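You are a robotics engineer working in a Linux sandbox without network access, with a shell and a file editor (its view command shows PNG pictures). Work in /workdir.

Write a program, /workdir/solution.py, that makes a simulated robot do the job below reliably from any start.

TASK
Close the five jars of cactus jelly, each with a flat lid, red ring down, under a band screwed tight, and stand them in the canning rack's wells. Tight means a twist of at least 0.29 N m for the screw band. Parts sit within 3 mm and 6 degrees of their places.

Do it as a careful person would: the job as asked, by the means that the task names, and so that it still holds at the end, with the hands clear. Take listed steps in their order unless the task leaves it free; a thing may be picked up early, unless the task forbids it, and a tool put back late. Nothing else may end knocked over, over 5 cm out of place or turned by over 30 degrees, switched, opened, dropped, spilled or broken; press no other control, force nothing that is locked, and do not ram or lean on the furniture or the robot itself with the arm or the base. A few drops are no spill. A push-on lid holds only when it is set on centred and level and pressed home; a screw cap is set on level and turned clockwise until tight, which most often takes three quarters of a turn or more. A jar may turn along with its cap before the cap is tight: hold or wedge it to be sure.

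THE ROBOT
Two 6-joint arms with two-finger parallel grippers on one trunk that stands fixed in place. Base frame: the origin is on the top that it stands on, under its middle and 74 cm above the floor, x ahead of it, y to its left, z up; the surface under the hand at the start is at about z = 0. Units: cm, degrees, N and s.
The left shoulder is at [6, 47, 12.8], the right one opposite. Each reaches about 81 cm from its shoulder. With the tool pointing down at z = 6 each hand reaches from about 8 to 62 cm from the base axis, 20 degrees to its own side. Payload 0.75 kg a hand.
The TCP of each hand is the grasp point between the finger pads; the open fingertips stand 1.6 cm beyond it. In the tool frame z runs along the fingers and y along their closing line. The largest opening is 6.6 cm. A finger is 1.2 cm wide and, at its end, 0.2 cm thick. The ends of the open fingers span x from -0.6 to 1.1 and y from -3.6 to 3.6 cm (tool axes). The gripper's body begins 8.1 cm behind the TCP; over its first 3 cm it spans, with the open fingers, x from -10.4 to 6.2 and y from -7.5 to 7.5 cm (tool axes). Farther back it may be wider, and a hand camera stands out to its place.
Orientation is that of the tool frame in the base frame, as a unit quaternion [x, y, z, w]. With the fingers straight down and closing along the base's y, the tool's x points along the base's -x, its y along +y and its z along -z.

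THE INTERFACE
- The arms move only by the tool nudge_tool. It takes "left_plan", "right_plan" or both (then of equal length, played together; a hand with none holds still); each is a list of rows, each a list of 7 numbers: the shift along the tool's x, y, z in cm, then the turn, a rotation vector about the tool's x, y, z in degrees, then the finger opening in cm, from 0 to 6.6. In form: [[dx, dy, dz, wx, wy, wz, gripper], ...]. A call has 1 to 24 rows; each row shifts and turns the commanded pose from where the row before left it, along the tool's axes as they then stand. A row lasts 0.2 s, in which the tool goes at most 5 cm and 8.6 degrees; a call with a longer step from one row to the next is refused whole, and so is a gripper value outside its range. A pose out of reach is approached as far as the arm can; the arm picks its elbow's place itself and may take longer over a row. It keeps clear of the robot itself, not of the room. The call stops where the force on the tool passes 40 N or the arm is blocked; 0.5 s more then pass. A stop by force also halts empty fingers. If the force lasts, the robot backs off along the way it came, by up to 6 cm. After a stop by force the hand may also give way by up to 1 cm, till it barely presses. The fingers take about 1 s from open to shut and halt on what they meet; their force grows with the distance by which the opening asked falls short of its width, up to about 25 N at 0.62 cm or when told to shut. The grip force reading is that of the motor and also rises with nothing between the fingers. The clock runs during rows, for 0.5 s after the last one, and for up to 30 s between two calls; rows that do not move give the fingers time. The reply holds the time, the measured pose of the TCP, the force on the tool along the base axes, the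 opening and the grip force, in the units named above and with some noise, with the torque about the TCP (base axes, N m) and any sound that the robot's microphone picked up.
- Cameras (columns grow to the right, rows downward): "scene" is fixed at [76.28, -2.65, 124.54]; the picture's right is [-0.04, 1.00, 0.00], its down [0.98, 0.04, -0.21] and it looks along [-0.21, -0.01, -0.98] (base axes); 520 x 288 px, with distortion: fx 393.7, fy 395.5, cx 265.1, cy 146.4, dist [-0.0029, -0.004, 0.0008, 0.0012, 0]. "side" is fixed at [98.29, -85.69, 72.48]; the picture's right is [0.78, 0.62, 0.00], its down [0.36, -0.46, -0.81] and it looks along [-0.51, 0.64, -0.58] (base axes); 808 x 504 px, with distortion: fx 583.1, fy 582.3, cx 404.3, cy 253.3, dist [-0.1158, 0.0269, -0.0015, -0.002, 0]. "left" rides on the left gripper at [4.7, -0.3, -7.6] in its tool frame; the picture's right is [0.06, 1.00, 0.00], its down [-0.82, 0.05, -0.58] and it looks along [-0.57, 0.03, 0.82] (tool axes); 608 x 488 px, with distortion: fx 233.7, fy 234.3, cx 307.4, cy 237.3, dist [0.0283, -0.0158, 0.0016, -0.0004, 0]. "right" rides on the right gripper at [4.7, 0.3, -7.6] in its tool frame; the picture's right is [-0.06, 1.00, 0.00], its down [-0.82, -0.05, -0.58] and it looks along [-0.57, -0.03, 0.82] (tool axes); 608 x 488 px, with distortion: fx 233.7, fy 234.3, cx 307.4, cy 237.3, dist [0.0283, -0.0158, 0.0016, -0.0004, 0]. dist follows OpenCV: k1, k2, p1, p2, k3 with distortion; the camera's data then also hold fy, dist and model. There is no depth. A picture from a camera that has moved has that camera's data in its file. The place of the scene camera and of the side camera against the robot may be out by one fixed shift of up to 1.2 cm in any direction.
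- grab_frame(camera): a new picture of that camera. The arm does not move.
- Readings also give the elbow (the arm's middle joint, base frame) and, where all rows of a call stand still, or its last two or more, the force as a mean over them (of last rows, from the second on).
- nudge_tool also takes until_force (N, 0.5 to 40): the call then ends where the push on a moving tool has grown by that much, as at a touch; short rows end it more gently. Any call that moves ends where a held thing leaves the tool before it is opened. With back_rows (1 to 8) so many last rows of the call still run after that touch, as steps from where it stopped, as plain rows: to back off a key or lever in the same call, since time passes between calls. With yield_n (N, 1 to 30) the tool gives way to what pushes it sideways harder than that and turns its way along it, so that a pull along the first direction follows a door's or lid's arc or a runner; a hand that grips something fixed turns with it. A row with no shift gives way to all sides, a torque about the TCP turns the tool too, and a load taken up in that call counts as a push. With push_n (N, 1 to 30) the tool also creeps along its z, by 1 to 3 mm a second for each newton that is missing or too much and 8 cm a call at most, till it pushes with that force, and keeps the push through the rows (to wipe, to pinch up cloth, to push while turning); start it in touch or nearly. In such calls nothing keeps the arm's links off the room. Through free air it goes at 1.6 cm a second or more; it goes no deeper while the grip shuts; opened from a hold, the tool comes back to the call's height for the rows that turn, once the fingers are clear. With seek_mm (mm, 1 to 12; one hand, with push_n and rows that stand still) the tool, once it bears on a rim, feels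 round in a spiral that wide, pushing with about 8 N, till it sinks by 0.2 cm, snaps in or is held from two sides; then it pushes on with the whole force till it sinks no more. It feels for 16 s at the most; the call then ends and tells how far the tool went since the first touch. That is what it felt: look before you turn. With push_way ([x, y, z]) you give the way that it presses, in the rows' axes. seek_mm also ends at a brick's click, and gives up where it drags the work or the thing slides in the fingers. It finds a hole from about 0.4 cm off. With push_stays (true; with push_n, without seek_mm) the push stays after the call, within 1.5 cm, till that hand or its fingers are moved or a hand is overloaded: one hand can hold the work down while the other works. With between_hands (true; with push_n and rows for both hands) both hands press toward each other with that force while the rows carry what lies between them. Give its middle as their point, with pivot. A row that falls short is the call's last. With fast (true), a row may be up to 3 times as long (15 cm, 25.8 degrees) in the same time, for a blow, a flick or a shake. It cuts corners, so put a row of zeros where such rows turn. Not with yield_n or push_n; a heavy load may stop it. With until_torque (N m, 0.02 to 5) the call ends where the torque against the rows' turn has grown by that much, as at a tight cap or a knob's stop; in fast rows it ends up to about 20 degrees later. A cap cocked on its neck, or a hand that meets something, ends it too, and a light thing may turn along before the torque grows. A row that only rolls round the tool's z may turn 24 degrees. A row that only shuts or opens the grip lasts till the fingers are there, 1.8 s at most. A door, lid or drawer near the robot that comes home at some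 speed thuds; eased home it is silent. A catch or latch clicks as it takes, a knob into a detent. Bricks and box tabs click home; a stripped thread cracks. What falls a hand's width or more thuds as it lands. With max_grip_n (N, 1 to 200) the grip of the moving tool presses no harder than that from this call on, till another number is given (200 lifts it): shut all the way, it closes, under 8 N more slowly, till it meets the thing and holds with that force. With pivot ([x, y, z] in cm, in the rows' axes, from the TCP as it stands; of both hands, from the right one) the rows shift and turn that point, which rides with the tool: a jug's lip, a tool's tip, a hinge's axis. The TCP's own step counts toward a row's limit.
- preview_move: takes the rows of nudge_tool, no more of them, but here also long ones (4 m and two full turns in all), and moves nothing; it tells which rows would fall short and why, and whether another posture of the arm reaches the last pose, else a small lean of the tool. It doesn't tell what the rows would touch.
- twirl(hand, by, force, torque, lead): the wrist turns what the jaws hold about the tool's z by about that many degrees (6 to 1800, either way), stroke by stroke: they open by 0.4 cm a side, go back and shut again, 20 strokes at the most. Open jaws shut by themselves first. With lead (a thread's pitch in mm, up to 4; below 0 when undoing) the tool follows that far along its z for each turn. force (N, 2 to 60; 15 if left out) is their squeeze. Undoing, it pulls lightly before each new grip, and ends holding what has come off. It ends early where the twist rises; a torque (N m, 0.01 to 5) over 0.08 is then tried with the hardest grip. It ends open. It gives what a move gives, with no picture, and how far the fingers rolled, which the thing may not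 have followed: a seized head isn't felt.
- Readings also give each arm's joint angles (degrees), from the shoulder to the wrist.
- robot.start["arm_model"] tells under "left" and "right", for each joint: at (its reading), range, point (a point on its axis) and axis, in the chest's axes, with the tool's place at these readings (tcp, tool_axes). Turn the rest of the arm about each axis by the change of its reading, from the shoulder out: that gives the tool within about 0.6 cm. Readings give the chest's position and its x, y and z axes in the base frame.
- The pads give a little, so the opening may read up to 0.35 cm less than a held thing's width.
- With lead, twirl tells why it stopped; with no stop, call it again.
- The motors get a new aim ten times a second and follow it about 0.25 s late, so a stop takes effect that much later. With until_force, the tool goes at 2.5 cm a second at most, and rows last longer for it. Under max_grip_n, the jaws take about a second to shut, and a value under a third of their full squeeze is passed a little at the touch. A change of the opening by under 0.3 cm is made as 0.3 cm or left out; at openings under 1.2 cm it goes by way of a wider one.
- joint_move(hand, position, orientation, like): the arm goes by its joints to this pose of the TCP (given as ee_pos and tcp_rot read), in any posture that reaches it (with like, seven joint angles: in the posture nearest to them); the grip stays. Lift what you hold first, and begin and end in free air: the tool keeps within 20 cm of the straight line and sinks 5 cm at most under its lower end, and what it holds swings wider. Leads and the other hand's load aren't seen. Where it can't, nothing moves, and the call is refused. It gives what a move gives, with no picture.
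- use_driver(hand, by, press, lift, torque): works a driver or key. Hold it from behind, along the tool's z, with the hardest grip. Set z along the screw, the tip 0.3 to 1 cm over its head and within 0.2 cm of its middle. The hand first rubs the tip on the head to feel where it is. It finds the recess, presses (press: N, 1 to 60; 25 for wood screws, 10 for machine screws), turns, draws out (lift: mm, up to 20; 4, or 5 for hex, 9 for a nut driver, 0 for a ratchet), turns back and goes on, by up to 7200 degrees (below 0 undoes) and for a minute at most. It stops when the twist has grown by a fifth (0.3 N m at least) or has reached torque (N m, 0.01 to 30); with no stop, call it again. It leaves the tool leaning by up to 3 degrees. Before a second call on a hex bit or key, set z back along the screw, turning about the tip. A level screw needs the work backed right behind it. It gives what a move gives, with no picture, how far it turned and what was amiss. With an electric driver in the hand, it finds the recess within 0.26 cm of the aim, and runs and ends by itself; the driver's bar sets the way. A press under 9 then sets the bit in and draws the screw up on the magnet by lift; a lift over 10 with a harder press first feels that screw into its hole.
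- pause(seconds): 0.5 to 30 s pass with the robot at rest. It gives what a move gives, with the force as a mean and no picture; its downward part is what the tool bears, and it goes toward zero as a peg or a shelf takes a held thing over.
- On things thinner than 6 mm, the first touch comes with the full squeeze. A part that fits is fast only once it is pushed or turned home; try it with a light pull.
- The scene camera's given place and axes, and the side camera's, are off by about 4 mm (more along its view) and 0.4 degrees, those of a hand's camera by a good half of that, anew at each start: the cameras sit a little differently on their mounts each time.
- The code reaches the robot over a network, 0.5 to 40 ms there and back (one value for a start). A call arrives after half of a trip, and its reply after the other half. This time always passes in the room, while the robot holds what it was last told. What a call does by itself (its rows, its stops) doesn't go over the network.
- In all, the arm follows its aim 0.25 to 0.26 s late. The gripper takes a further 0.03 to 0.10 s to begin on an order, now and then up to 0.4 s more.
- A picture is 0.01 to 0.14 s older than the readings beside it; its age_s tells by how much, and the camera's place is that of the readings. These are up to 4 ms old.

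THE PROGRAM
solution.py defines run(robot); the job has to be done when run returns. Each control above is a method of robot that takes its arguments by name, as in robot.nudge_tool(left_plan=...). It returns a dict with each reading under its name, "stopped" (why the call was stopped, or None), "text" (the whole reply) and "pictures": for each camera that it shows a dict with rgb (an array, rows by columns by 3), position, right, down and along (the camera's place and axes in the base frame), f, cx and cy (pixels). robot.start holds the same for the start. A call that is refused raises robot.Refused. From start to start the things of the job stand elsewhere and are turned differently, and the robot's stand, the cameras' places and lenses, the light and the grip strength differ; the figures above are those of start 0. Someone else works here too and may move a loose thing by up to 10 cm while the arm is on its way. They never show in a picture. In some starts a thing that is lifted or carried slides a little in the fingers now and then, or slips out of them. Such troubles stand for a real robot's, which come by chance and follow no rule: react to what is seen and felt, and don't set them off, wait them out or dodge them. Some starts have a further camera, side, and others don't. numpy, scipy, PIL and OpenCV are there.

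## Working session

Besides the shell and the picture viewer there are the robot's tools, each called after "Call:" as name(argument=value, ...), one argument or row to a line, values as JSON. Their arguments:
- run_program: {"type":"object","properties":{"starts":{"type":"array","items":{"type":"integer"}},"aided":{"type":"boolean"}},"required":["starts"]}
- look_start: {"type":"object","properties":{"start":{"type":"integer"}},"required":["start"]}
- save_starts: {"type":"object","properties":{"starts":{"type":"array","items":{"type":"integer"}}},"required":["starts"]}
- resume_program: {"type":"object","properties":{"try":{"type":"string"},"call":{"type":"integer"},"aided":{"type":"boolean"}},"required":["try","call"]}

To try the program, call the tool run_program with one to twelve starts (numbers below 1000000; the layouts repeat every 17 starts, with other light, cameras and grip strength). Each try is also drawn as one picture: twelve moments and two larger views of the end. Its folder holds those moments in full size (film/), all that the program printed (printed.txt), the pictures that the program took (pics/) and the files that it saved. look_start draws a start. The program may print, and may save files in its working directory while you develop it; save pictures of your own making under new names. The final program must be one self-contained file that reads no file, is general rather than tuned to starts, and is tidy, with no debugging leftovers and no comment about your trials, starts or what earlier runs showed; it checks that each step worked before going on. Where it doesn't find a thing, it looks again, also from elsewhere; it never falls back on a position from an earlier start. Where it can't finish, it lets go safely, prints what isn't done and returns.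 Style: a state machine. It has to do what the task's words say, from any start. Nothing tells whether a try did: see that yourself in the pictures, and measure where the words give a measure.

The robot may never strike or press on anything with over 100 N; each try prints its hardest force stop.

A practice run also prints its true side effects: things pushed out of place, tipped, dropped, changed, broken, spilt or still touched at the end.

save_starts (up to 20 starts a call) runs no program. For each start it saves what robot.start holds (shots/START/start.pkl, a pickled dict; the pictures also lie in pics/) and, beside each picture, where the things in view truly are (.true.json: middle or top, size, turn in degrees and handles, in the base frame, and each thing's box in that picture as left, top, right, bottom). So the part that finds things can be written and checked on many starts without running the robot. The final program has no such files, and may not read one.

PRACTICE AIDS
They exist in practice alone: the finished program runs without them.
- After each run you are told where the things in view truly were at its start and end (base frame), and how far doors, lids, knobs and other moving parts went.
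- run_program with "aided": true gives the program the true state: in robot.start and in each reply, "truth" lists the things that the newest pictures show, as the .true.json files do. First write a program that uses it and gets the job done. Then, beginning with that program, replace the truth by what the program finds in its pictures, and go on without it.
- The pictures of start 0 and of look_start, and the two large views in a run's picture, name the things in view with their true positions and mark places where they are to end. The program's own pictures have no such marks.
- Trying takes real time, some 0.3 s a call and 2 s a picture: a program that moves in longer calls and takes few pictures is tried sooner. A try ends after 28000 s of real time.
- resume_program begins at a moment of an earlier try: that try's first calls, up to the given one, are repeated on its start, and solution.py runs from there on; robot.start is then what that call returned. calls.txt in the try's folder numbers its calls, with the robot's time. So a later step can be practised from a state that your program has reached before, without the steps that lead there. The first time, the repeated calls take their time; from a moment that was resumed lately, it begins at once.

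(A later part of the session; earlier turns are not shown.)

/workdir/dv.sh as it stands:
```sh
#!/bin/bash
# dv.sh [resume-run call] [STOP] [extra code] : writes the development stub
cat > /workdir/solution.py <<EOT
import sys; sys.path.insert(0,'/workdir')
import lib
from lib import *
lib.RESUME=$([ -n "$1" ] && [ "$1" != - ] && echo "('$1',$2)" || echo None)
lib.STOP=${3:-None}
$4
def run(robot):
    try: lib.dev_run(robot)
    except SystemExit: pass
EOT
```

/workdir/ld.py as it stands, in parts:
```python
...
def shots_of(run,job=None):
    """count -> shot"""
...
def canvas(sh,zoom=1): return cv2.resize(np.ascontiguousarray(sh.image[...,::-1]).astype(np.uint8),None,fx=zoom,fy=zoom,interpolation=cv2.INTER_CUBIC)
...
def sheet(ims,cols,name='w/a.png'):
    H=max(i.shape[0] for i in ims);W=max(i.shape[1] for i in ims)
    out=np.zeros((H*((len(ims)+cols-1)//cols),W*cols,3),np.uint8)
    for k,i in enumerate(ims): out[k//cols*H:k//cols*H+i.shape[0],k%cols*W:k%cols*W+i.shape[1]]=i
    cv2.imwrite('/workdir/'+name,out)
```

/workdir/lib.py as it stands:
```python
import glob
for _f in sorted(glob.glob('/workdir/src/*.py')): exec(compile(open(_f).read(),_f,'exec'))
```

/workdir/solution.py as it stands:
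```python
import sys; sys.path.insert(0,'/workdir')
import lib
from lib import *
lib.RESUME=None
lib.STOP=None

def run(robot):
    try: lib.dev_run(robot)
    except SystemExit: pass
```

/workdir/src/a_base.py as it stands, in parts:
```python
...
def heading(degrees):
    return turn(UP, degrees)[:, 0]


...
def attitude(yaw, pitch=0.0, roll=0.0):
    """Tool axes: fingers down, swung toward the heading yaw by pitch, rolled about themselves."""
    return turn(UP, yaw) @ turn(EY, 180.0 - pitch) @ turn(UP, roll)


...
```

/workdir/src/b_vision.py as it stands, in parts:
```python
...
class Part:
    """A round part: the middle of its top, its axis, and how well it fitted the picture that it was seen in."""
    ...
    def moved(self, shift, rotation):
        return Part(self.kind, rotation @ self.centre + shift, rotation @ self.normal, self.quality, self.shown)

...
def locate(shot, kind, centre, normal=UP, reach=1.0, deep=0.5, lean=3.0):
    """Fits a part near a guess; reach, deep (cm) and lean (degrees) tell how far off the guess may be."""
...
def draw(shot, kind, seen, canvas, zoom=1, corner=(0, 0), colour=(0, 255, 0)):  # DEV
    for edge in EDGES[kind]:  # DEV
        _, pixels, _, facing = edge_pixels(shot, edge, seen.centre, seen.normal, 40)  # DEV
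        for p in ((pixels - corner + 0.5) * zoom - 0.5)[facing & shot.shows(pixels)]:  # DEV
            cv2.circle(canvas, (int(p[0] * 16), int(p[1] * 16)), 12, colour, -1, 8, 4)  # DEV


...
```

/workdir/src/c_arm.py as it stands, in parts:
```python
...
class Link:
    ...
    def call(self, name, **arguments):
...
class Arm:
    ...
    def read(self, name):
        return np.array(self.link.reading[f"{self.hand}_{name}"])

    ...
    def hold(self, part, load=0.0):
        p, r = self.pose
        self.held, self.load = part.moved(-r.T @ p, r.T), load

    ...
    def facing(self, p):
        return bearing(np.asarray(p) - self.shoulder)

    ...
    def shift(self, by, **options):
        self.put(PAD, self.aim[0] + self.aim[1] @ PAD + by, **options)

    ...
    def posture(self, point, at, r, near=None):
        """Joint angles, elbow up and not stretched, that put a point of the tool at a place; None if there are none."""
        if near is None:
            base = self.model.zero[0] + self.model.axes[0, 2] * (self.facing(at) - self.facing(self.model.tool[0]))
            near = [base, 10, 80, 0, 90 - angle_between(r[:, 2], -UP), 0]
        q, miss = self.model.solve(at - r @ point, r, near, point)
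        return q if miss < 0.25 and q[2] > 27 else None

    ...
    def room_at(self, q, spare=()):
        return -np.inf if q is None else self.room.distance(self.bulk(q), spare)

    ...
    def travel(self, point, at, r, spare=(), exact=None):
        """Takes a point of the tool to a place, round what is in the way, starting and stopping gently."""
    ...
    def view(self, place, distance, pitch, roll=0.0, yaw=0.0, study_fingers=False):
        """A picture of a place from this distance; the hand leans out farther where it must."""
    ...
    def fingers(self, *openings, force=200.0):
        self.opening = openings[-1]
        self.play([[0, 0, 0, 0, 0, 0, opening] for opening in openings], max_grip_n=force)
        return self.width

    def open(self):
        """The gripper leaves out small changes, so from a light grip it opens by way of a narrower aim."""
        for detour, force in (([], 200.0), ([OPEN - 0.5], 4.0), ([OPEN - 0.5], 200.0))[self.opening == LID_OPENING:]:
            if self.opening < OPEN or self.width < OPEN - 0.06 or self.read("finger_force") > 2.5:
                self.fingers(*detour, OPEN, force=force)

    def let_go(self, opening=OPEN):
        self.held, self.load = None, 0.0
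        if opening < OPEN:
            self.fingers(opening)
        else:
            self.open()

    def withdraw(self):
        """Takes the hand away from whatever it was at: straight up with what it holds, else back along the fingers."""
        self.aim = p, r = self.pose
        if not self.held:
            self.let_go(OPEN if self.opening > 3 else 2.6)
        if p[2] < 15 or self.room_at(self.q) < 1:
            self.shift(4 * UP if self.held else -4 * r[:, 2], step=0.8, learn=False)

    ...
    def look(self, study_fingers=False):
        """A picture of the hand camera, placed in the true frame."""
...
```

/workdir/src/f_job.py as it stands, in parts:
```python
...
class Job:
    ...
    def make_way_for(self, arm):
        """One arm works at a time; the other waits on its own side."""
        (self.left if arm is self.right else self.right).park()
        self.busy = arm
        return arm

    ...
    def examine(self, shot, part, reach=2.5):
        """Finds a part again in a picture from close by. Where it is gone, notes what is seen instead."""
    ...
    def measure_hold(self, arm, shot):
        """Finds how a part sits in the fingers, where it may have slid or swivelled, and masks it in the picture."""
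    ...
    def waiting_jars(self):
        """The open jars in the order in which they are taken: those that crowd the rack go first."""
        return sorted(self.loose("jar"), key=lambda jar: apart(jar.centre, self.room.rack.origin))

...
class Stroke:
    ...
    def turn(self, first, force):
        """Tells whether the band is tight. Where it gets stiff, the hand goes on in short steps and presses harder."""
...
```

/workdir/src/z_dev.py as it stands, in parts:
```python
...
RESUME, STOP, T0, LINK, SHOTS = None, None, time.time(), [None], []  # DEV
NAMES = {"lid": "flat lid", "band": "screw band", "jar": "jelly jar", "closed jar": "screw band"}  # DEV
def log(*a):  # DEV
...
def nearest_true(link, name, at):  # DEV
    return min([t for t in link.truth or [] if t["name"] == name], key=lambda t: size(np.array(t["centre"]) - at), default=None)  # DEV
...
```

```bash
cd /workdir && grep -v "  roll" runs/062_start1/log.txt | awk '$1>=300 && $1<=335 || $1>=1055 && $1<=1080 || $1>=1555 && $1<=1578' | cut -c1-330; grep -h "^[0-9]* hold jar q" runs/062_start1/log.txt | head -5; sed -n '322,331p' runs/062_start1/calls.txt | cut -c1-200; echo; grep -h -B3 "missed the lid" runs/062_start*/log.txt | grep -E " w " | tr '\n' ';'
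```

```text
311 twists [0.21 0.28 0.28 0.23 0.32 0.27 0.32 0.27 0.33 0.29] 0.14211430095875888
311 == inspect_station t 477 real 720
314 work shows band off 0.05 rise 0.35 lean 0.3
314 top band [39.65 10.38 11.13] lean 0.3 q 0.79 1.00 | true [39.5, 10.5, 10.2] d [ 0.16 -0.12  0.1 ] tilt 0
314 == take_closed_jar t 481 real 723
314 plan 0.34 0 right 55.0
317 well 0 [ 57.73 -15.34   3.65] moved [0.12 0.01 0.  ] own [ 0.03  0.01 -0.17] {0: 0.55, 1: 0.75, 2: 0.55}
319 closed band [39.43  9.98 11.32] lean 1.3 q 0.67 1.00 | true [39.5, 10.5, 10.2] d [-0.08 -0.53  0.29] tilt 0
319   ! little room right 1.49
325 side [ 0.22  0.19 -0.13] [ 0. -0.  1.] 0.5026178010471204 1.0
329   ! stop 329 ['right_ee_pos: [39.68, 10.94, 12.32]', 'right_contact_force: [-0.4, -0.2, -0.2]', 'right_gripper_width: 5.66', 'right_elbow: [17.2, -27.8, 33.9]', "right joints allow a turn about the tool's z of: [170.0, -180.0]", 'stopped in row 4 (right hand): the held thing left the tool; the commanded pose is now the measu
329 Trouble: stopped in row 4 (right hand): the held thing left the tool
329 == regroup t 508 real 758
331 == inspect_closed_jar t 510 real 761
335 Trouble: the jar in work is not seen
335 == regroup t 516 real 766
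335 == inspect_closed_jar t 516 real 766
1056 twists [0.18 0.29 0.29 0.26 0.25 0.25 0.36 0.3  0.31 0.32] 0.12632267538073785
1056 == inspect_station t 1565 real 2264
1059 work shows band off 0.03 rise 0.55 lean 1.7
1059 top band [40.17 10.86 11.36] lean 1.7 q 0.63 1.00 | true [40.0, 10.9, 10.2] d [ 0.19 -0.03  0.33] tilt 0
1059 == take_closed_jar t 1569 real 2267
1059 plan 0.58 0 right 55.0
1062 well 0 [ 57.47 -15.48   3.65] moved [-0.26 -0.14  0.  ] own [-0.    0.04  0.07] {0: 0.51, 1: 0.69, 2: 0.63}
1064 closed band [39.94 10.33 11.39] lean 1.8 q 0.66 1.00 | true [40.0, 10.9, 10.2] d [-0.07 -0.6   0.36] tilt 0
1064   ! little room right 1.16
1072 side [ 0.17  0.18 -0.25] [0.02 0.   1.  ] 0.4816753926701571 1.0
1076   ! stop 1076 ['right_ee_pos: [40.16, 11.01, 12.0]', 'right_contact_force: [-0.7, 0.8, 0.5]', 'right_gripper_width: 5.68', 'right_elbow: [17.4, -27.6, 33.5]', "right joints allow a turn about the tool's z of: [170.0, -180.0]", 'hardest press of base, trunk or arm so far: 36 N', 'stopped in row 3 (right hand): the held thing
1076 Trouble: stopped in row 3 (right hand): the held thing left the tool
1076 == regroup t 1597 real 2310
1078 == inspect_closed_jar t 1600 real 2317
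1555 twists [0.2  0.26 0.25 0.3  0.23 0.26 0.31 0.34 0.29 0.29] 0.13639747144993905
1555 == inspect_station t 2301 real 3419
1558 work shows band off 0.02 rise 0.23 lean 0.7
1558 top band [39.3   9.5  11.08] lean 0.7 q 0.67 1.00 | true [39.1, 9.6, 10.2] d [ 0.2  -0.11  0.05] tilt 0
1558 == take_closed_jar t 2305 real 3422
1558 plan 0.14 0 right 55.0
1561 well 0 [ 57.52 -15.4    3.65] moved [0.06 0.08 0.  ] own [ 0.02  0.02 -0.04] {0: 0.5, 1: 0.77, 2: 0.62}
1563 closed band [39.06  9.05 11.36] lean 1.7 q 0.77 1.00 | true [39.1, 9.6, 10.2] d [-0.05 -0.57  0.33] tilt 0
1570 side [ 0.09  0.07 -0.19] [-0.  0.  1.] 0.43455497382198954 1.0
1574   ! stop 1574 ['right_ee_pos: [39.58, 9.69, 12.03]', 'right_contact_force: [0.0, 1.2, 0.5]', 'right_gripper_width: 5.6', 'right_elbow: [17.02, -28.49, 34.61]', "right joints allow a turn about the tool's z of: [180.0, -180.0]", 'hardest press of base, trunk or arm so far: 36 N', 'stopped in row 4 (right hand): the held thin
1574 Trouble: stopped in row 4 (right hand): the held thing left the tool
1574 == regroup t 2332 real 3460
1576 == inspect_closed_jar t 2335 real 3463
87 hold jar q 0.57 0.87 moved [0.03 0.05 0.08] 0.1 w 6.54 30.4 ahead/up [-0.44  0.94]
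92 hold jar q 0.56 0.85 moved [-0.   -0.03 -0.01] 0.4 w 6.54 30.0 ahead/up [-0.48  0.93]
386 hold jar q 0.58 0.85 moved [0.1  0.11 0.07] 0.2 w 6.54 30.8 ahead/up [-0.53  0.87]
391 hold jar q 0.43 0.57 moved [-1.63 -2.56  0.29] 3.9 w 6.52 30.6 ahead/up [-3.57  1.15]
456 hold jar q 0.62 0.87 moved [0.17 0.09 0.04] 0.3 w 6.55 30.5 ahead/up [-0.32  0.81]
322 498.2 s nudge_tool
323 498.9 s nudge_tool
324 499.7 s nudge_tool
325 499.7 s grab_frame
326 501.5 s nudge_tool
327 504.7 s nudge_tool
328 505.6 s nudge_tool
329 507.7 s nudge_tool
330 508.6 s nudge_tool
331 510.5 s nudge_tool

481 w 6.31;533 w 6.27;630 w 6.35;680 w 6.35;369 w 6.36;113 w 6.34;1082 w 6.16;1424 w 6.32;1563 w 6.32;1765 w 6.29;1811 w 6.32;2054 w 6.32;2100 w 6.32;
```

```bash
cd /workdir && for s in 1 2 3 5 6 8; do echo "## $s"; grep -h "^[0-9]* hold lid q" runs/062_start$s/log.txt | awk '{print $1,$(NF-4),$(NF-3),$(NF-1),$NF}' | head -14 | tr '\n' ';'; echo; grep -h -A6 "== set_lid" runs/062_start$s/log.txt | grep -c wipe;  awk '/== set_lid/{p=1} p&&/work shows|Trouble/{print; p=0}' runs/062_start$s/log.txt | cut -c1-90 | head -12; done
```

```text
## 1
112 6.38 3.7 [0.88 0.51];115 6.38 3.7 [0.87 0.52];579 6.8 ahead/up 1.18 -0.27];579 6.8 ahead/up 1.27 -0.22];579 6.4 6.8 [-0.17 0.87];579 6.4 6.8 [1.2 0.27];579 6.8 ahead/up 4.04 -0.37];579 6.4 6.8 [-0.22 -0.27];813 3.7 ahead/up 0.5 ];817 3.9 ahead/up 0.5 ];1270 6.44 7.7 [0.57 0.46];1278 6.44 7.2 [0.59 0.45];
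0
133 work shows lid off 0.08 rise 0.16 lean 0.2
580 Trouble: stopped in row 15 (left hand): the held thing left the tool
832 work shows lid off 0.06 rise 0.16 lean 0.8
1289 work shows lid off 0.06 rise 0.14 lean 0.1
## 2
89 5.2 ahead/up 0.4 ];119 6.42 5.1 [0.76 0.44];312 6.42 6.6 [0.62 0.41];317 6.42 7.3 [0.57 0.44];588 8.3 ahead/up 0.6 ];592 8.0 ahead/up 0.6 ];
0
129 work shows lid off 0.05 rise 0.23 lean 0.3
331 work shows lid off 0.04 rise 0.23 lean 0.3
605 work shows lid off 0.09 rise 0.22 lean 0.9
## 3
77 10.8 ahead/up 0.4 ];111 6.37 4.0 [0.84 0.43];118 6.37 4.0 [0.85 0.43];127 6.37 4.5 [0.86 0.42];136 6.37 4.3 [0.85 0.43];140 6.37 4.3 [0.86 0.41];
0
111 Trouble: the jar is not where it was
118 Trouble: the jar is not where it was
127 Trouble: the jar is not where it was
136 Trouble: the jar is not where it was
## 5
126 6.4 8.3 [0.84 0.39];130 6.4 8.4 [0.84 0.38];383 6.42 10.8 [0.58 0.45];387 6.42 10.9 [0.58 0.47];612 6.44 14.5 [0.59 0.33];616 6.44 14.4 [0.61 0.33];
0
143 work shows lid off 0.03 rise 0.28 lean 0.5
404 work shows lid off 0.12 rise 0.24 lean 0.7
633 work shows lid off 0.14 rise 0.29 lean 0.5
## 6
131 6.41 4.1 [0.73 0.54];135 6.41 4.2 [0.75 0.53];333 6.48 8.5 [0.5 0.5];340 6.48 8.4 [0.54 0.48];590 6.44 4.2 [0.69 0.49];594 6.44 4.2 [0.71 0.48];775 4.7 ahead/up 0.6 ];783 6.41 3.9 [0.79 0.56];1172 6.44 4.2 [0.35 0.97];1172 6.44 4.2 [0.49 0.73];1177 6.44 4.5 [0.53 0.72];
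0
150 work shows lid off 0.05 rise 0.18 lean 0.2
356 work shows lid off 0.07 rise 0.19 lean 0.3
607 work shows lid off 0.02 rise 0.18 lean 0.4
796 work shows lid off 0.11 rise 0.16 lean 0.2
1191 work shows lid off 0.03 rise 0.21 lean 0.1
## 8
86 6.43 11.0 [0.64 0.44];119 6.43 11.5 [0.63 0.44];223 6.49 16.4 [0.58 0.46];226 6.49 16.1 [0.57 0.46];460 6.43 10.1 [0.59 0.41];463 6.43 9.7 [0.59 0.41];701 6.46 14.4 [0.62 0.34];704 6.46 14.4 [0.65 0.32];1056 6.46 14.6 [0.46 0.43];1059 6.46 14.5 [0.49 0.42];1098 6.46 14.7 [0.5 0.41];1135 6.46 14.8 [0.49 0.42];1175 6.46 14.6 [0.51 0.42];1178 6.46 14.7 [0.54 0.41];
0
133 work shows lid off 0.09 rise 0.22 lean 0.5
238 work shows lid off 0.03 rise 0.17 lean 0.6
475 work shows lid off 0.10 rise 0.17 lean 0.6
714 work shows lid off 0.05 rise 0.18 lean 0.7
1059 Trouble: the jar is not where it was
1098 Trouble: the jar is not where it was
1135 Trouble: the jar is not where it was
1175 Trouble: the jar is not where it was
1416 work shows lid off 0.07 rise 0.16 lean 4.7
1669 Trouble: the jar is not where it was
1756 work shows lid off 0.09 rise 0.38 lean 5.3
1870 Trouble: the jar is not where it was
```

```bash
cd /workdir && cat > t22.py <<'E'
from ld import *
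import sys
ims=[]
for spec in sys.argv[2:]:
    run,calls=spec.split(':'); S=shots_of(run)
    for c in calls.split(','):
        sh=S[int(c)]; im=canvas(sh)
        if sh.held: draw(sh,sh.held.kind,sh.held.moved(*sh.tool),im)
        cv2.putText(im,run+':'+c,(3,14),0,0.5,(0,255,0),1); ims.append(im)
sheet(ims,int(sys.argv[1]))
E
python3 t22.py 3 062_start1:319,325,1072 062_start6:264,269 062_start2:228
```

```text
(no output)
```

View /workdir/w/a.png

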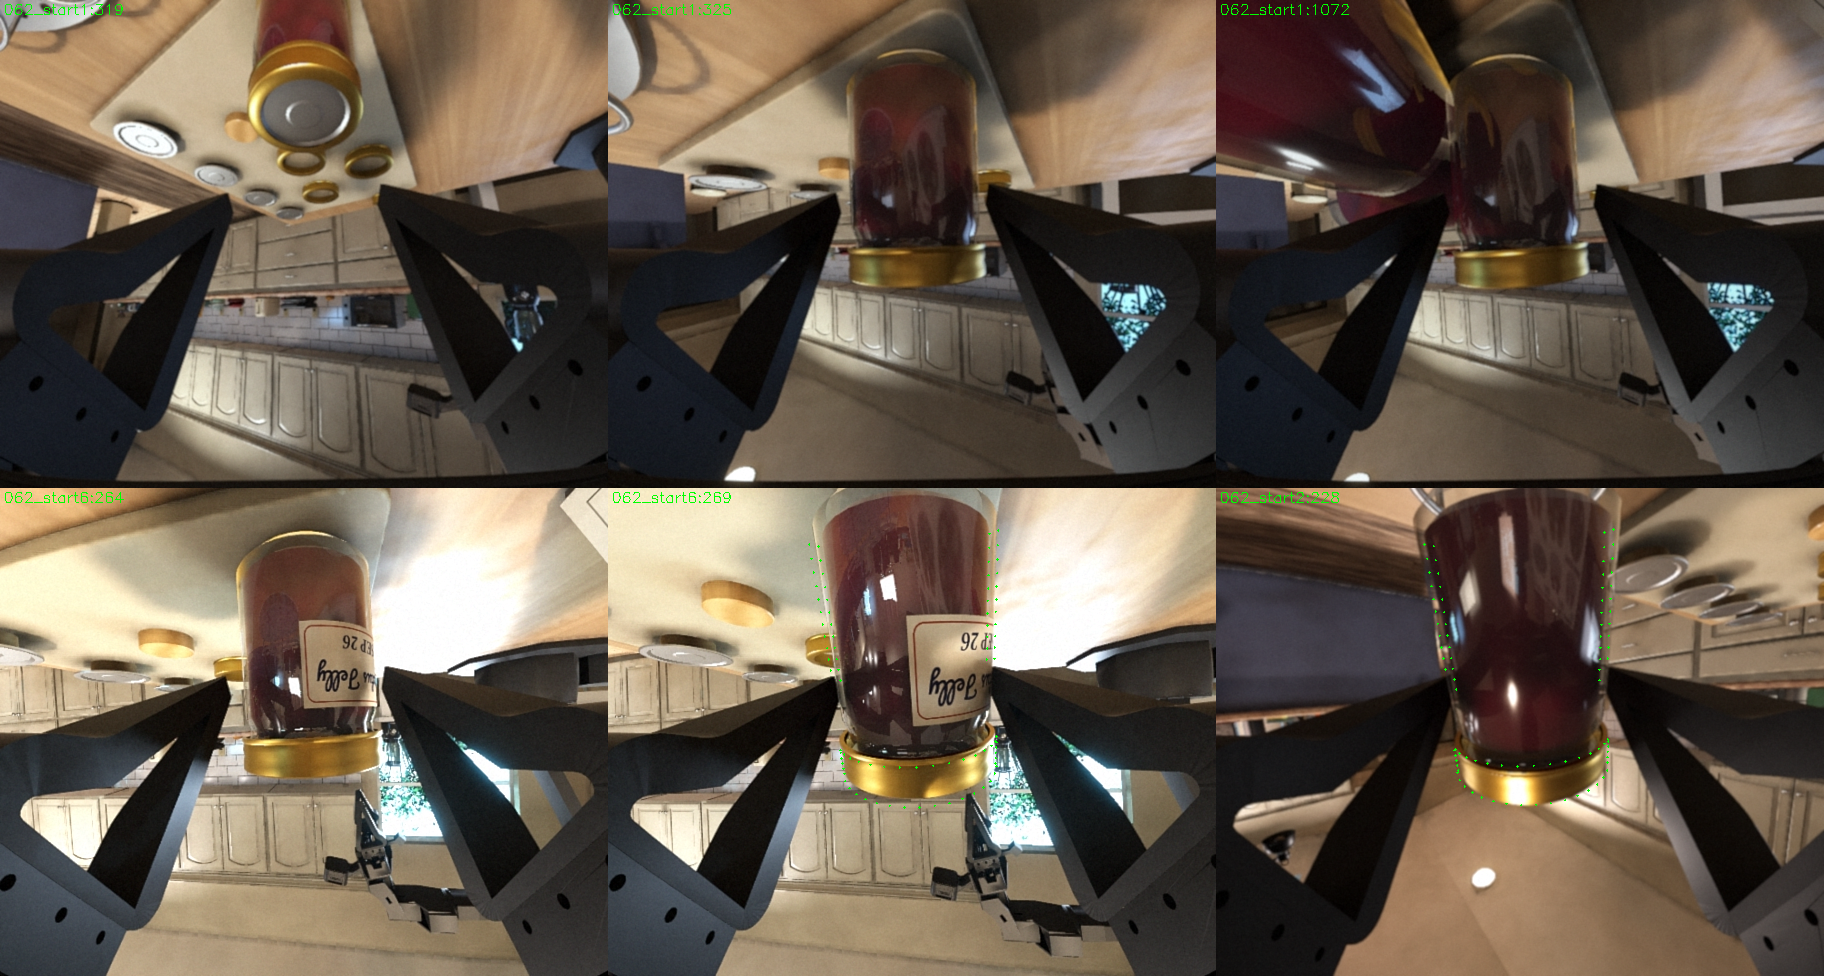

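```bash
cd /workdir && cat > e2.py <<'E'
from lib import *
def go(job):
    arm=job.make_way_for(job.right); LINK[0]=job.link
    def state(tag,jar,look=True):
        F=arm.read('contact_force'); w=arm.width; f=float(arm.read('finger_force')); p,rr=arm.pose
        job.link.call('grab_frame',camera='right'); t=nearest_true(job.link,'jelly jar',jar.centre-4.8*UP)
        c=p+rr@CORNER-jar.foot
        log('  %-8s a %.2f side %.2f h %.2f w %.2f f %.1f'%(tag,-c@ah,c@rr[:,1],c[2],w,f),'F ahead/up',F@np.array([ah,UP]).T,'jar',t['centre'],t['tilt'])
    jars=[j for j in job.waiting_jars()]
    done=0
    for jar in jars:
        yaw=arm.facing(jar.centre); r=attitude(yaw,55); ah=heading(yaw)
        if min(arm.room_at(arm.posture(CORNER,jar.foot+h*UP-b*ah,r),[jar]) for h,b in ((5,0),(5,3),(9,4)))<0.8: continue
        for a in ((0.55,0.3),(0.42,0.0))[done]:
            try:
                jar=job.examine(arm.view(jar.centre,18,22),jar)
                arm.travel(CORNER,jar.centre-3*ah+2*UP,r)
                jar=job.examine(arm.look(),jar,1.2); jar.normal=UP
                log('== a',a)
                arm.put(CORNER,jar.foot+7.8*UP-2*ah,step=1.0,exact=0.06)
                arm.put(CORNER,jar.foot+7.8*UP-a*ah,step=0.4,exact=0.06); state('neck',jar)
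                for h in (7.0,6.4,5.8):
                    arm.put(CORNER,jar.foot+h*UP-a*ah,step=0.2,learn=False); state('down',jar)
                arm.fingers(5.7); state('shut',jar)
                arm.hold(jar,4.0); arm.aim=arm.pose; z=arm.aim[0][2]
                arm.shift(2*UP,step=0.5); state('lift',jar); job.measure_hold(arm,arm.look())
                job.link.call('pause',seconds=3); state('wait',jar)
                arm.shift(-2*UP,step=0.4,learn=False); arm.load=0; arm.shift(0*UP,learn=False); state('set',jar)
                arm.let_go(); state('open',jar)
                for way in (-0.4*ah-0.6*UP,-0.4*ah-0.4*UP,-1.5*ah):
                    arm.shift(way,step=0.2,learn=False); state('wipe',jar)
                arm.shift(-2*ah+2*UP)
            except Trouble as t:
                log('Trouble',t); arm.held=None; arm.load=0; arm.withdraw(); state('trouble',jar)
        done+=1
        if done==2: break
    raise SystemExit
E
./dv.sh - - "lambda job,name: name=='choose_station' and __import__('e2').go(job)"
```

```text
(no output)
```

Call:
run_program(
  starts=[1,6],
  aided=true,
)

```text
start 1: the program ran to its end; ended at 152 s after 94 calls; force stops 0; side effects: cj jar3 is still touched; picture: runs/063_start1/film.png
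truly, at the start (base frame, cm): canning rack middle [51.0, -10.0, 1.9], turned 90.0 degrees; jelly jar middle [47.8, -53.2, 5.8], turned 123.0 degrees; flat lid middle [63.2, 10.9, 2.4], turned 89.0 degrees; jelly jar middle [63.3, -47.1, 5.8], turned 151.0 degrees; flat lid middle [63.4, 21.3, 2.4], turned 89.0 degrees; jelly jar middle [51.7, -39.6, 5.8], turned 93.0 degrees; flat lid middle [63.6, 31.7, 2.4], turned 89.0 degrees; jelly jar middle [37.9, -53.9, 5.8], turned -5.0 degrees; flat lid middle [63.8, 42.1, 2.4], turned 89.0 degrees; jelly jar middle [36.1, -38.5, 5.8], turned 103.0 degrees; flat lid middle [52.3, 16.4, 2.4], turned 89.0 degrees; screw band middle [39.3, 8.8, 1.8], turned 162.0 degrees; screw band middle [36.3, 21.0, 1.8], turned -144.0 degrees; screw band middle [41.6, 32.2, 1.8], turned 89.0 degrees; screw band middle [42.0, 47.5, 1.7], turned -160.0 degrees; screw band middle [52.7, 37.2, 1.8], turned 89.0 degrees
truly, at the end (base frame, cm): canning rack middle [51.0, -10.0, 1.9], turned 90.0 degrees; jelly jar middle [47.8, -53.2, 5.8], turned 123.0 degrees; flat lid middle [63.2, 10.9, 2.4], turned 89.0 degrees; jelly jar middle [63.4, -47.1, 5.8], turned 151.0 degrees; flat lid middle [63.4, 21.3, 2.4], turned 89.0 degrees; jelly jar middle [51.7, -39.6, 5.8], turned 93.0 degrees; flat lid middle [63.6, 31.7, 2.4], turned 89.0 degrees; jelly jar middle [36.5, -53.8, 17.0], turned 3.0 degrees; flat lid middle [63.8, 42.1, 2.4], turned 89.0 degrees; jelly jar middle [36.1, -38.5, 5.8], turned 103.0 degrees; flat lid middle [52.3, 16.4, 2.4], turned 89.0 degrees; screw band middle [39.3, 8.8, 1.8], turned 162.0 degrees; screw band middle [36.3, 21.0, 1.8], turned -144.0 degrees; screw band middle [41.6, 32.2, 1.8], turned 89.0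 degrees; screw band middle [42.0, 47.5, 1.7], turned -160.0 degrees; screw band middle [52.7, 37.2, 1.8], turned 89.0 degrees

start 6: the program ran to its end; ended at 177 s after 120 calls; force stops 0; side effects: none; picture: runs/063_start6/film.png
truly, at the start (base frame, cm): canning rack middle [50.8, -7.8, 1.9], turned 179.0 degrees; jelly jar middle [68.5, -52.8, 5.8], turned 59.0 degrees; flat lid middle [61.9, 13.1, 2.4], turned 90.0 degrees; jelly jar middle [62.6, -38.1, 5.8], turned -23.0 degrees; flat lid middle [62.0, 23.5, 2.4], turned 90.0 degrees; jelly jar middle [53.5, -42.6, 5.8], turned 92.0 degrees; flat lid middle [62.0, 33.9, 2.4], turned 90.0 degrees; jelly jar middle [40.4, -45.8, 5.8], turned 34.0 degrees; flat lid middle [62.0, 44.3, 2.4], turned 90.0 degrees; jelly jar middle [53.4, -53.4, 5.8], turned -39.0 degrees; flat lid middle [50.9, 18.3, 2.4], turned 90.0 degrees; screw band middle [39.9, 13.1, 1.8], turned 90.0 degrees; screw band middle [36.5, 24.0, 1.8], turned -25.0 degrees; screw band middle [48.9, 28.8, 1.8], turned 3.0 degrees; screw band middle [34.3, 44.5, 1.8], turned -87.0 degrees; screw band middle [45.5, 44.3, 1.8], turned 130.0 degrees
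truly, at the end (base frame, cm): canning rack middle [50.8, -7.8, 1.9], turned 179.0 degrees; jelly jar middle [68.6, -52.8, 5.8], turned 59.0 degrees; flat lid middle [61.9, 13.1, 2.4], turned 90.0 degrees; jelly jar middle [62.6, -38.1, 5.8], turned -23.0 degrees; flat lid middle [62.0, 23.5, 2.4], turned 90.0 degrees; jelly jar middle [53.5, -42.6, 5.8], turned 91.0 degrees; flat lid middle [62.0, 33.9, 2.4], turned 90.0 degrees; jelly jar middle [45.6, -45.6, 4.4], turned 99.0 degrees; flat lid middle [62.0, 44.3, 2.4], turned 90.0 degrees; jelly jar middle [53.4, -53.4, 5.8], turned -39.0 degrees; flat lid middle [50.9, 18.3, 2.4], turned 90.0 degrees; screw band middle [39.9, 13.1, 1.8], turned 90.0 degrees; screw band middle [36.5, 24.0, 1.8], turned -25.0 degrees; screw band middle [48.9, 28.8, 1.8], turned 3.0 degrees; screw band middle [34.3, 44.5, 1.8], turned -87.0 degrees; screw band middle [45.5, 44.3, 1.8], turned 130.0 degrees
```

```bash
cd /workdir; for r in runs/063*; do echo $r; sed -n '/choose_station/,$p' $r/log.txt | grep -v examine | cut -c1-150; done
```

```text
runs/063_start1
51 == choose_station t 108 real 115
56 == a 0.55
65   neck     a 0.53 side -0.03 h 7.83 w 6.59 f 0.0 F ahead/up [ 3.24 -3.6 ] jar [38.1, -54.0, 5.8] 1
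67   down     a 0.14 side -0.13 h 7.66 w 6.59 f 0.2 F ahead/up [-3.69 11.8 ] jar [38.3, -54.0, 5.9] 2
69   down     a -0.04 side -0.20 h 7.60 w 6.61 f 0.2 F ahead/up [-8.87 17.1 ] jar [38.4, -54.1, 5.9] 3
71   down     a -0.29 side -0.15 h 7.52 w 6.61 f 0.5 F ahead/up [-7.87 18.8 ] jar [38.5, -54.1, 6.0] 5
73   shut     a -0.27 side -0.17 h 7.46 w 6.57 f 31.3 F ahead/up [-9.32 18.3 ] jar [38.5, -54.1, 6.0] 4
75   lift     a -0.11 side -0.29 h 9.21 w 6.57 f 30.5 F ahead/up [  0.42 -11.3 ] jar [38.3, -54.2, 7.7] 4
76 hold jar q 0.23 0.99 moved [ 0.21 -0.62 -0.06] 1.2 w 6.57 30.5 ahead/up [0.1  2.09]
76 hold jar q 0.16 1.00 moved [ 1.25 -0.08  1.6 ] 1.6 w 6.57 30.5 ahead/up [0.99 3.75]
76 hold jar q 0.22 1.00 moved [0.06 0.05 1.11] 2.3 w 6.57 30.5 ahead/up [0.42 3.17]
76 hold jar q 0.39 1.00 moved [ 1.31 -0.41  0.78] 1.3 w 6.57 30.5 ahead/up [0.5  2.85]
76 hold jar q 0.21 1.00 moved [ 0.19 -0.37 -1.28] 4.1 w 6.57 30.5 ahead/up [1.23 0.56]
76 hold jar q 0.23 0.84 moved [0.65 0.41 0.05] 1.7 w 6.57 30.5 ahead/up [-0.92  1.9 ]
76 hold jar [ 37.68 -54.44  13.21] lean 14.1 q 0.39 1.00 | true [38.3, -54.2, 7.7] d [ 0.51 -0.57  0.86] tilt 4
78   wait     a -0.17 side -0.31 h 9.35 w 6.57 f 31.1 F ahead/up [  1.33 -10.1 ] jar [38.4, -54.2, 7.8] 4
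81   set      a -0.31 side -0.12 h 7.51 w 6.57 f 31.0 F ahead/up [ 1.39 -0.8 ] jar [38.5, -54.1, 6.0] 4
83   open     a -0.30 side -0.14 h 7.51 w 6.61 f 0.7 F ahead/up [0.46 2.4 ] jar [38.5, -54.1, 6.0] 4
85   wipe     a -0.32 side -0.17 h 7.47 w 6.61 f 0.2 F ahead/up [-3.57 10.3 ] jar [38.5, -54.1, 6.0] 4
87   wipe     a 0.13 side -0.17 h 7.26 w 6.61 f 0.0 F ahead/up [-3.93  9.1 ] jar [38.2, -54.0, 5.8] 1
89   wipe     a 1.37 side -0.18 h 7.52 w 6.61 f 0.3 F ahead/up [5.9 4.3] jar [37.5, -53.8, 6.2] 9
90   ! tight route right -0.34
93 Trouble the jar is not where it was
94   trouble  a 1.21 side -0.38 h 18.68 w 6.61 f 0.3 F ahead/up [-6.22 -7.8 ] jar [47.8, -53.2, 5.8] 0
runs/063_start6
51 == choose_station t 108 real 117
56 == a 0.55
57   ! 57 ["row 2 (row 2: the arm can't take that pose from this posture; short by 0.7 cm and 0.0 degrees)"]
61   ! 61 ["row 1 (row 1: the arm can't take that pose from this posture; short by 0.5 cm and 2.0 degrees)"]
62   neck     a 2.85 side -0.08 h 8.78 w 6.59 f 0.0 F ahead/up [ 0.67 -3.  ] jar [40.4, -45.8, 5.8] 0
64   down     a 2.47 side -0.01 h 8.64 w 6.59 f 0.0 F ahead/up [-2.79  1.  ] jar [40.7, -45.5, 5.8] 0
65   ! 65 ["row 1 (row 1: the arm can't take that pose from this posture; short by 1.5 cm and 3.0 degrees)"]
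66   down     a 3.05 side -0.07 h 8.92 w 6.59 f 0.0 F ahead/up [ 5.59 -2.  ] jar [40.7, -45.5, 5.8] 0
67   ! 67 ["row 1 (row 1: the arm can't take that pose from this posture; short by 3.3 cm and 5.0 degrees)"]
68   down     a 3.14 side -0.07 h 9.07 w 6.59 f 0.2 F ahead/up [ 5.82 -1.2 ] jar [40.7, -45.5, 5.8] 0
70   shut     a 3.24 side -0.04 h 8.95 w 5.69 f 0.1 F ahead/up [ 2.9 -1.4] jar [40.7, -45.5, 5.8] 0
71   ! 71 ["row 1 (row 1: the arm can't take that pose from this posture; short by 4.6 cm and 4.0 degrees)"]
72   lift     a 3.24 side -0.04 h 8.95 w 5.69 f 0.0 F ahead/up [ 2.32 -1.7 ] jar [40.7, -45.5, 5.8] 0
73 hold jar q 0.44 0.87 moved [0.33 0.78 0.13] 1.9 w 5.69 0.0 ahead/up [3.56 0.78]
73 hold jar [ 39.71 -46.02  10.57] lean 1.9 q 0.44 0.87 | true [40.7, -45.5, 5.8] d [-0.84 -0.47 -0.03] tilt 0
75   wait     a 3.25 side -0.03 h 8.95 w 5.69 f 0.1 F ahead/up [ 1.7 -1.3] jar [40.7, -45.5, 5.8] 0
78   set      a 3.25 side 0.66 h 8.48 w 5.69 f 0.0 F ahead/up [0.8 3.9] jar [40.7, -45.5, 5.8] 0
80   open     a 3.25 side 0.64 h 8.46 w 6.59 f 0.0 F ahead/up [-0.71  1.3 ] jar [40.7, -45.5, 5.8] 0
82   wipe     a 4.22 side 0.76 h 6.88 w 6.59 f 0.0 F ahead/up [3.51 1.1 ] jar [40.7, -45.5, 5.8] 0
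84   wipe     a 4.27 side 0.56 h 6.85 w 6.59 f 0.1 F ahead/up [ 3.97 -3.8 ] jar [40.7, -45.5, 5.8] 0
86   wipe     a 6.11 side 0.56 h 6.39 w 6.59 f 0.1 F ahead/up [ 6.2 -2.1] jar [40.7, -45.5, 5.8] 0
87   ! 87 ["row 2 (row 2: the arm can't take that pose from this posture; short by 0.8 cm and 1.0 degrees)"]
94 == a 0.3
103   neck     a 0.32 side -0.01 h 7.76 w 6.59 f 0.2 F ahead/up [ 1.08 -0.4 ] jar [41.5, -45.7, 6.2] 9
105   down     a 0.32 side -0.02 h 7.08 w 6.59 f 0.4 F ahead/up [-0.5  7.5] jar [41.6, -45.8, 6.2] 10
107   down     a 0.37 side 0.25 h 6.43 w 6.59 f 0.0 F ahead/up [-2.05  6.  ] jar [41.5, -45.6, 6.1] 7
109   down     a 0.54 side 0.11 h 5.62 w 6.59 f 0.1 F ahead/up [-0.83  3.  ] jar [41.5, -45.8, 5.8] 1
111   shut     a 0.60 side -0.09 h 5.54 w 6.16 f 19.9 F ahead/up [-0.13  5.6 ] jar [41.6, -46.2, 5.8] 0
113   lift     a 0.65 side -0.53 h 7.58 w 5.54 f 0.1 F ahead/up [-0.01 -4.3 ] jar [42.5, -46.2, 6.3] 51
114 hold jar q 0.16 0.98 moved [ 1.2  -1.11 -0.34] 1.0 w 5.54 0.1 ahead/up [1.78 3.72]
114 hold jar q 0.21 0.79 moved [ 0.44 -1.56 -0.73] 0.4 w 5.54 0.1 ahead/up [1.03 3.33]
114 hold jar q 0.18 1.00 moved [ 0.45 -0.66 -1.15] 2.5 w 5.54 0.1 ahead/up [2.09 2.57]
114 hold jar q 0.24 0.96 moved [ 2.3  -0.94 -1.13] 0.3 w 5.54 0.1 ahead/up [1.78 3.01]
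114 hold jar q 0.19 1.00 moved [ 1.8  -0.35 -1.41] 1.0 w 5.54 0.1 ahead/up [4.38 1.72]
114 hold jar q 0.14 0.72 moved [-0.2  -1.25 -0.12] 0.8 w 5.54 0.1 ahead/up [-1.81  3.83]
116   wait     a 0.55 side -0.54 h 7.72 w 5.54 f 0.1 F ahead/up [ 1.39 -4.4 ] jar [45.6, -45.6, 4.4] 90
117   ! stop 117 ['right_ee_pos: [38.45, -45.65, 10.45]', 'right_contact_force: [1.3, 1.6, -1.8]', 'right_gripper_width: 5.54', 'right_elbow: [1.1, -4
117 Trouble stopped in row 1 (right hand): the held thing left the tool
120   trouble  a 3.80 side -0.90 h 9.50 w 6.55 f 0.0 F ahead/up [ 5.88 -1.7 ] jar [45.6, -45.6, 4.4] 90
```

```bash
cd /workdir && cat > e3.py <<'E'
from lib import *
def go(job,trials,hand='right',pitch=55):
    arm=job.make_way_for(getattr(job,hand)); LINK[0]=job.link; arm.open()
    def state(tag,jar):
        F=arm.read('contact_force'); w=arm.width; f=float(arm.read('finger_force')); p,rr=arm.pose
        sh=arm.look(); t=nearest_true(job.link,'jelly jar',jar.centre-4.8*UP)
        c=p+rr@CORNER-jar.foot
        s=locate(sh,'closed jar',jar.centre+max(0,t['centre'][2]-5.8)*UP,UP,0.8,0.5,6.0); d=p+rr@CORNER-s.foot; hh=d@s.normal
        log('  %-6s a %.2f y %.2f h %.2f w %.2f f %.0f'%(tag,-c@ah,c@rr[:,1],c[2],w,f),'F',(F@np.array([ah,UP]).T).round(0),'jar %.1f %.1f %.1f'%tuple((np.array(t['centre'])-t0)@np.array([ah,rr[:,1],UP]).T),t['tilt'],t['yaw'],'| seen a %.2f y %.2f h %.2f q %.2f'%(-(d-hh*s.normal)@ah,d@rr[:,1],hh,s.quality))
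    for path in trials:
        band=locate(arm.view(job.work.centre,17,40),'band',job.work.centre+0.42*UP,UP,2.5,0.8,2.0)
        t0=np.array(nearest_true(job.link,'jelly jar',band.centre-4.8*UP)['centre'])
        jar=Part('closed jar',band.centre); job.work.centre=band.centre-0.42*UP
        yaw=arm.facing(jar.centre); r=attitude(yaw,pitch); ah=heading(yaw)
        log('== trial',path)
        arm.travel(CORNER,jar.foot+8.5*UP-4.3*ah,r,[job.work])
        arm.put(CORNER,jar.foot+path[0][1]*UP-2.0*ah,step=1.0,exact=0.08); state('before',jar)
        for a,h in path:
            arm.put(CORNER,jar.foot+h*UP-a*ah,step=0.2,learn=False); state('down',jar)
        arm.fingers(5.7); state('shut',jar)
        arm.hold(jar,4.0); arm.aim=arm.pose
        arm.shift(2*UP,step=0.5); state('lift',jar)
        job.link.call('pause',seconds=5); state('wait',jar)
        arm.shift(-2*UP,step=0.4,learn=False); arm.load=0; arm.shift(0*UP,learn=False); state('set',jar)
        arm.let_go()
        for way in (-0.5*ah-0.6*UP,-0.5*ah-0.4*UP,-1.5*ah):
            arm.shift(way,step=0.2,learn=False); state('wipe',jar)
        arm.shift(-2*ah+2*UP)
    raise SystemExit
E
./dv.sh 062_start1 314 None "lib.EDIT=lambda job: __import__('e3').go(job,[[(1.0,6.8),(0.6,6.2),(0.3,5.6),(0.1,5.0)],[(0.8,6.8),(0.3,6.0),(-0.2,5.2)],[(1.0,6.8),(0.5,5.6),(0.0,4.4)]])"
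```

```text
(no output)
```

Call:
resume_program(
  try="062_start1",
  call=314,
  aided=true,
)

```text
start 1: the program crashed; ended at 508 s after 22 calls; force stops 0; side effects: none; picture: runs/064_start1/film.png
truly, at the start (base frame, cm): canning rack middle [51.0, -10.0, 1.9], turned 90.0 degrees; jelly jar middle [47.8, -53.2, 5.8], turned 123.0 degrees; flat lid middle [63.2, 10.9, 2.4], turned 89.0 degrees; jelly jar middle [63.3, -47.1, 5.8], turned 151.0 degrees; flat lid middle [63.4, 21.3, 2.4], turned 89.0 degrees; jelly jar middle [51.7, -39.6, 5.8], turned 93.0 degrees; flat lid middle [63.6, 31.7, 2.4], turned 89.0 degrees; jelly jar middle [37.9, -53.9, 5.8], turned -5.0 degrees; flat lid middle [63.8, 42.1, 2.4], turned 89.0 degrees; jelly jar middle [36.1, -38.5, 5.8], turned 103.0 degrees; flat lid middle [52.3, 16.4, 2.4], turned 89.0 degrees; screw band middle [39.3, 8.8, 1.8], turned 162.0 degrees; screw band middle [36.3, 21.0, 1.8], turned -144.0 degrees; screw band middle [41.6, 32.2, 1.8], turned 89.0 degrees; screw band middle [42.0, 47.5, 1.7], turned -160.0 degrees; screw band middle [52.7, 37.2, 1.8], turned 89.0 degrees
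truly, at the end (base frame, cm): canning rack middle [51.0, -10.0, 1.9], turned 90.0 degrees; jelly jar middle [47.8, -53.2, 5.8], turned 123.0 degrees; flat lid middle [63.1, 10.9, 2.4], turned 89.0 degrees; jelly jar middle [63.3, -47.1, 5.8], turned 151.0 degrees; flat lid middle [63.4, 21.3, 2.4], turned 89.0 degrees; jelly jar middle [42.5, 15.9, 4.5], turned 146.0 degrees; flat lid middle [63.6, 31.7, 2.4], turned 89.0 degrees; jelly jar middle [37.9, -53.9, 5.8], turned -5.0 degrees; flat lid middle [63.9, 42.1, 2.4], turned 89.0 degrees; jelly jar middle [36.1, -38.5, 5.8], turned 103.0 degrees; flat lid middle [44.9, 20.1, 4.7], turned 126.0 degrees; screw band middle [49.7, 25.6, 1.8], turned -172.0 degrees; screw band middle [44.6, 19.7, 4.7], turned 128.0 degrees; screw band middle [41.6, 32.2, 1.8], turned 89.0 degrees; screw band middle [42.0, 47.5, 1.7], turned -160.0 degrees; screw band middle [52.8, 37.2, 1.8], turned 89.0 degrees
Traceback (most recent call last):
  File "solution.py", line 8, in run
    try: lib.dev_run(robot)
         ~~~~~~~~~~~^^^^^^^
  File "/workdir/src/z_dev.py", line 47, in dev_run
    if EDIT: state = EDIT(job) or state  # DEV
                     ~~~~^^^^^
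  File "solution.py", line 6, in <lambda>
    lib.EDIT=lambda job: __import__('e3').go(job,[[(1.0,6.8),(0.6,6.2),(0.3,5.6),(0.1,5.0)],[(0.8,6.8),(0.3,6.0),(-0.2,5.2)],[(1.0,6.8),(0.5,5.6),(0.0,4.4)]])
                         ~~~~~~~~~~~~~~~~~~~^^^^^^^^^^^^^^^^^^^^^^^^^^^^^^^^^^^^^^^^^^^^^^^^^^^^^^^^^^^^^^^^^^^^^^^^^^^^^^^^^^^^^^^^^^^^^^^^^^^^^^^^^^^^^^^^^^
  File "/workdir/e3.py", line 22, in go
    arm.shift(2*UP,step=0.5); state('lift',jar)
    ~~~~~~~~~^^^^^^^^^^^^^^^
  File "/workdir/src/c_arm.py", line 240, in shift
    self.put(PAD, self.aim[0] + self.aim[1] @ PAD + by, **options)
    ~~~~~~~~^^^^^^^^^^^^^^^^^^^^^^^^^^^^^^^^^^^^^^^^^^^^^^^^^^^^^^
  File "/workdir/src/c_arm.py", line 234, in put
    self.track(path, learn)
    ~~~~~~~~~~^^^^^^^^^^^^^
  File "/workdir/src/c_arm.py", line 218, in track
    self.send(commands[int(len(ways) == 1):])
    ~~~~~~~~~^^^^^^^^^^^^^^^^^^^^^^^^^^^^^^^^
  File "/workdir/src/c_arm.py", line 202, in send
    self.play(rows)
    ~~~~~~~~~^^^^^^
  File "/workdir/src/c_arm.py", line 191, in play
    raise Trouble(reply["stopped"].split(";")[0])
lib.Trouble: stopped in row 6 (right hand): the held thing left the tool
```

```bash
cd /workdir; cut -c1-170 runs/064*/log.txt
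```

```text
317 == trial [(1.0, 6.8), (0.6, 6.2), (0.3, 5.6), (0.1, 5.0)]
325   before a 1.97 y -0.01 h 6.73 w 6.59 f 0 F [-1. -2.] jar 0.0 0.0 0.0 0 88.0 | seen a 2.16 y 0.00 h 6.83 q 0.54
327   down   a 1.04 y 0.10 h 6.85 w 6.59 f 0 F [-11.   1.] jar 0.0 0.0 0.0 0 88.0 | seen a 1.23 y 0.09 h 6.99 q 0.47
329   down   a 0.50 y -0.07 h 6.67 w 6.59 f 0 F [-12.   3.] jar 0.2 0.0 0.1 2 88.0 | seen a 0.91 y -0.05 h 6.63 q 0.53
331   down   a -0.04 y -0.02 h 6.83 w 6.59 f 0 F [-10.   6.] jar 0.6 -0.0 0.3 6 88.0 | seen a 0.83 y -0.02 h 6.58 q 0.54
333   down   a -0.22 y -0.05 h 6.76 w 6.61 f 0 F [-11.  11.] jar 0.7 0.0 0.3 7 89.0 | seen a 1.10 y -0.21 h 6.33 q 0.37
335   shut   a -0.23 y -0.04 h 6.74 w 6.55 f 27 F [-9. 11.] jar 0.7 0.0 0.3 7 89.0 | seen a 0.43 y -0.33 h 6.56 q 0.26
336   ! stop 336 ['right_ee_pos: [38.89, 9.74, 12.52]', 'right_contact_force: [-0.4, 1.4, 0.4]', 'right_gripper_width: 5.79', 'right_elbow: [16.62, -28.81, 34.99]', "righ
```

```bash
cd /workdir && cat > e4.py <<'E'
from lib import *
def go(job,trials,hand='right',pitch=55):
    arm=job.make_way_for(getattr(job,hand)); LINK[0]=job.link; arm.open()
    def state(tag,jar,guess=None):
        F=arm.read('contact_force'); w=arm.width; f=float(arm.read('finger_force')); p,rr=arm.pose
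        sh=arm.look(); t=nearest_true(job.link,'jelly jar',jar.centre-4.8*UP)
        c=p+rr@CORNER-jar.foot; guess=guess or (arm.carried if arm.held else jar)
        s=locate(sh,'closed jar',guess.centre,guess.normal,0.8,0.5,6.0); d=p+rr@CORNER-s.foot; hh=d@s.normal
        log('  %-6s a %.2f y %.2f h %.2f w %.2f f %.0f'%(tag,-c@ah,c@rr[:,1],c[2],w,f),'F',(F@np.array([ah,UP]).T).round(0),'jar %.1f %.1f %.1f'%tuple((np.array(t['centre'])-t0)@np.array([ah,rr[:,1],UP]).T),t['tilt'],t['yaw'],'| seen a %.2f y %.2f h %.2f lean %.0f q %.2f'%(-(d-hh*s.normal)@ah,d@rr[:,1],hh,s.lean,s.quality))
    for h,lean in trials:
        band=locate(arm.view(job.work.centre,17,40),'band',job.work.centre+0.42*UP,UP,2.5,0.8,2.0)
        t0=np.array(nearest_true(job.link,'jelly jar',band.centre-4.8*UP)['centre'])
        jar=Part('closed jar',band.centre); job.work.centre=band.centre-0.42*UP
        yaw=arm.facing(jar.centre); r=attitude(yaw,pitch); ah=heading(yaw); aside=r[:,1]
        log('== trial',h,lean,band.centre)
        at=jar.foot+h*UP-0.78*ah
        arm.travel(CORNER,at+2*UP-3.5*ah,r,[job.work])
        arm.put(CORNER,at-1.5*ah,step=1.0,exact=0.08); state('before',jar)
        arm.put(CORNER,at,step=0.3); state('touch',jar)
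        edge,tip=jar.foot+3.39*ah,turn(aside,lean); tipped=jar.moved(edge-tip@edge,tip); high=edge+turn(aside,lean+3)@(at-edge)
        arm.put(CORNER,high,step=0.25,learn=False); state('tipped',jar,tipped)
        arm.fingers(5.7); state('shut',jar,tipped)
        arm.hold(tipped,4.0)
        try:
            arm.shift(1.5*UP,step=0.4); state('lift',jar)
            job.link.call('pause',seconds=6); state('wait',jar)
            arm.shift(-1.5*UP,step=0.4,learn=False); arm.load=0; arm.shift(0*UP,learn=False); state('set',jar)
        except Trouble as t:
            log('Trouble',t); break
        arm.let_go()
        arm.put(CORNER,at-0.6*ah,step=0.25,learn=False); state('back',jar)
        arm.shift(-2*ah+2*UP)
    raise SystemExit
E
./dv.sh 062_start1 314 None "lib.EDIT=lambda job: __import__('e4').go(job,[(5.2,12),(5.6,17),(5.9,17),(6.2,17)])"
```

```text
(no output)
```

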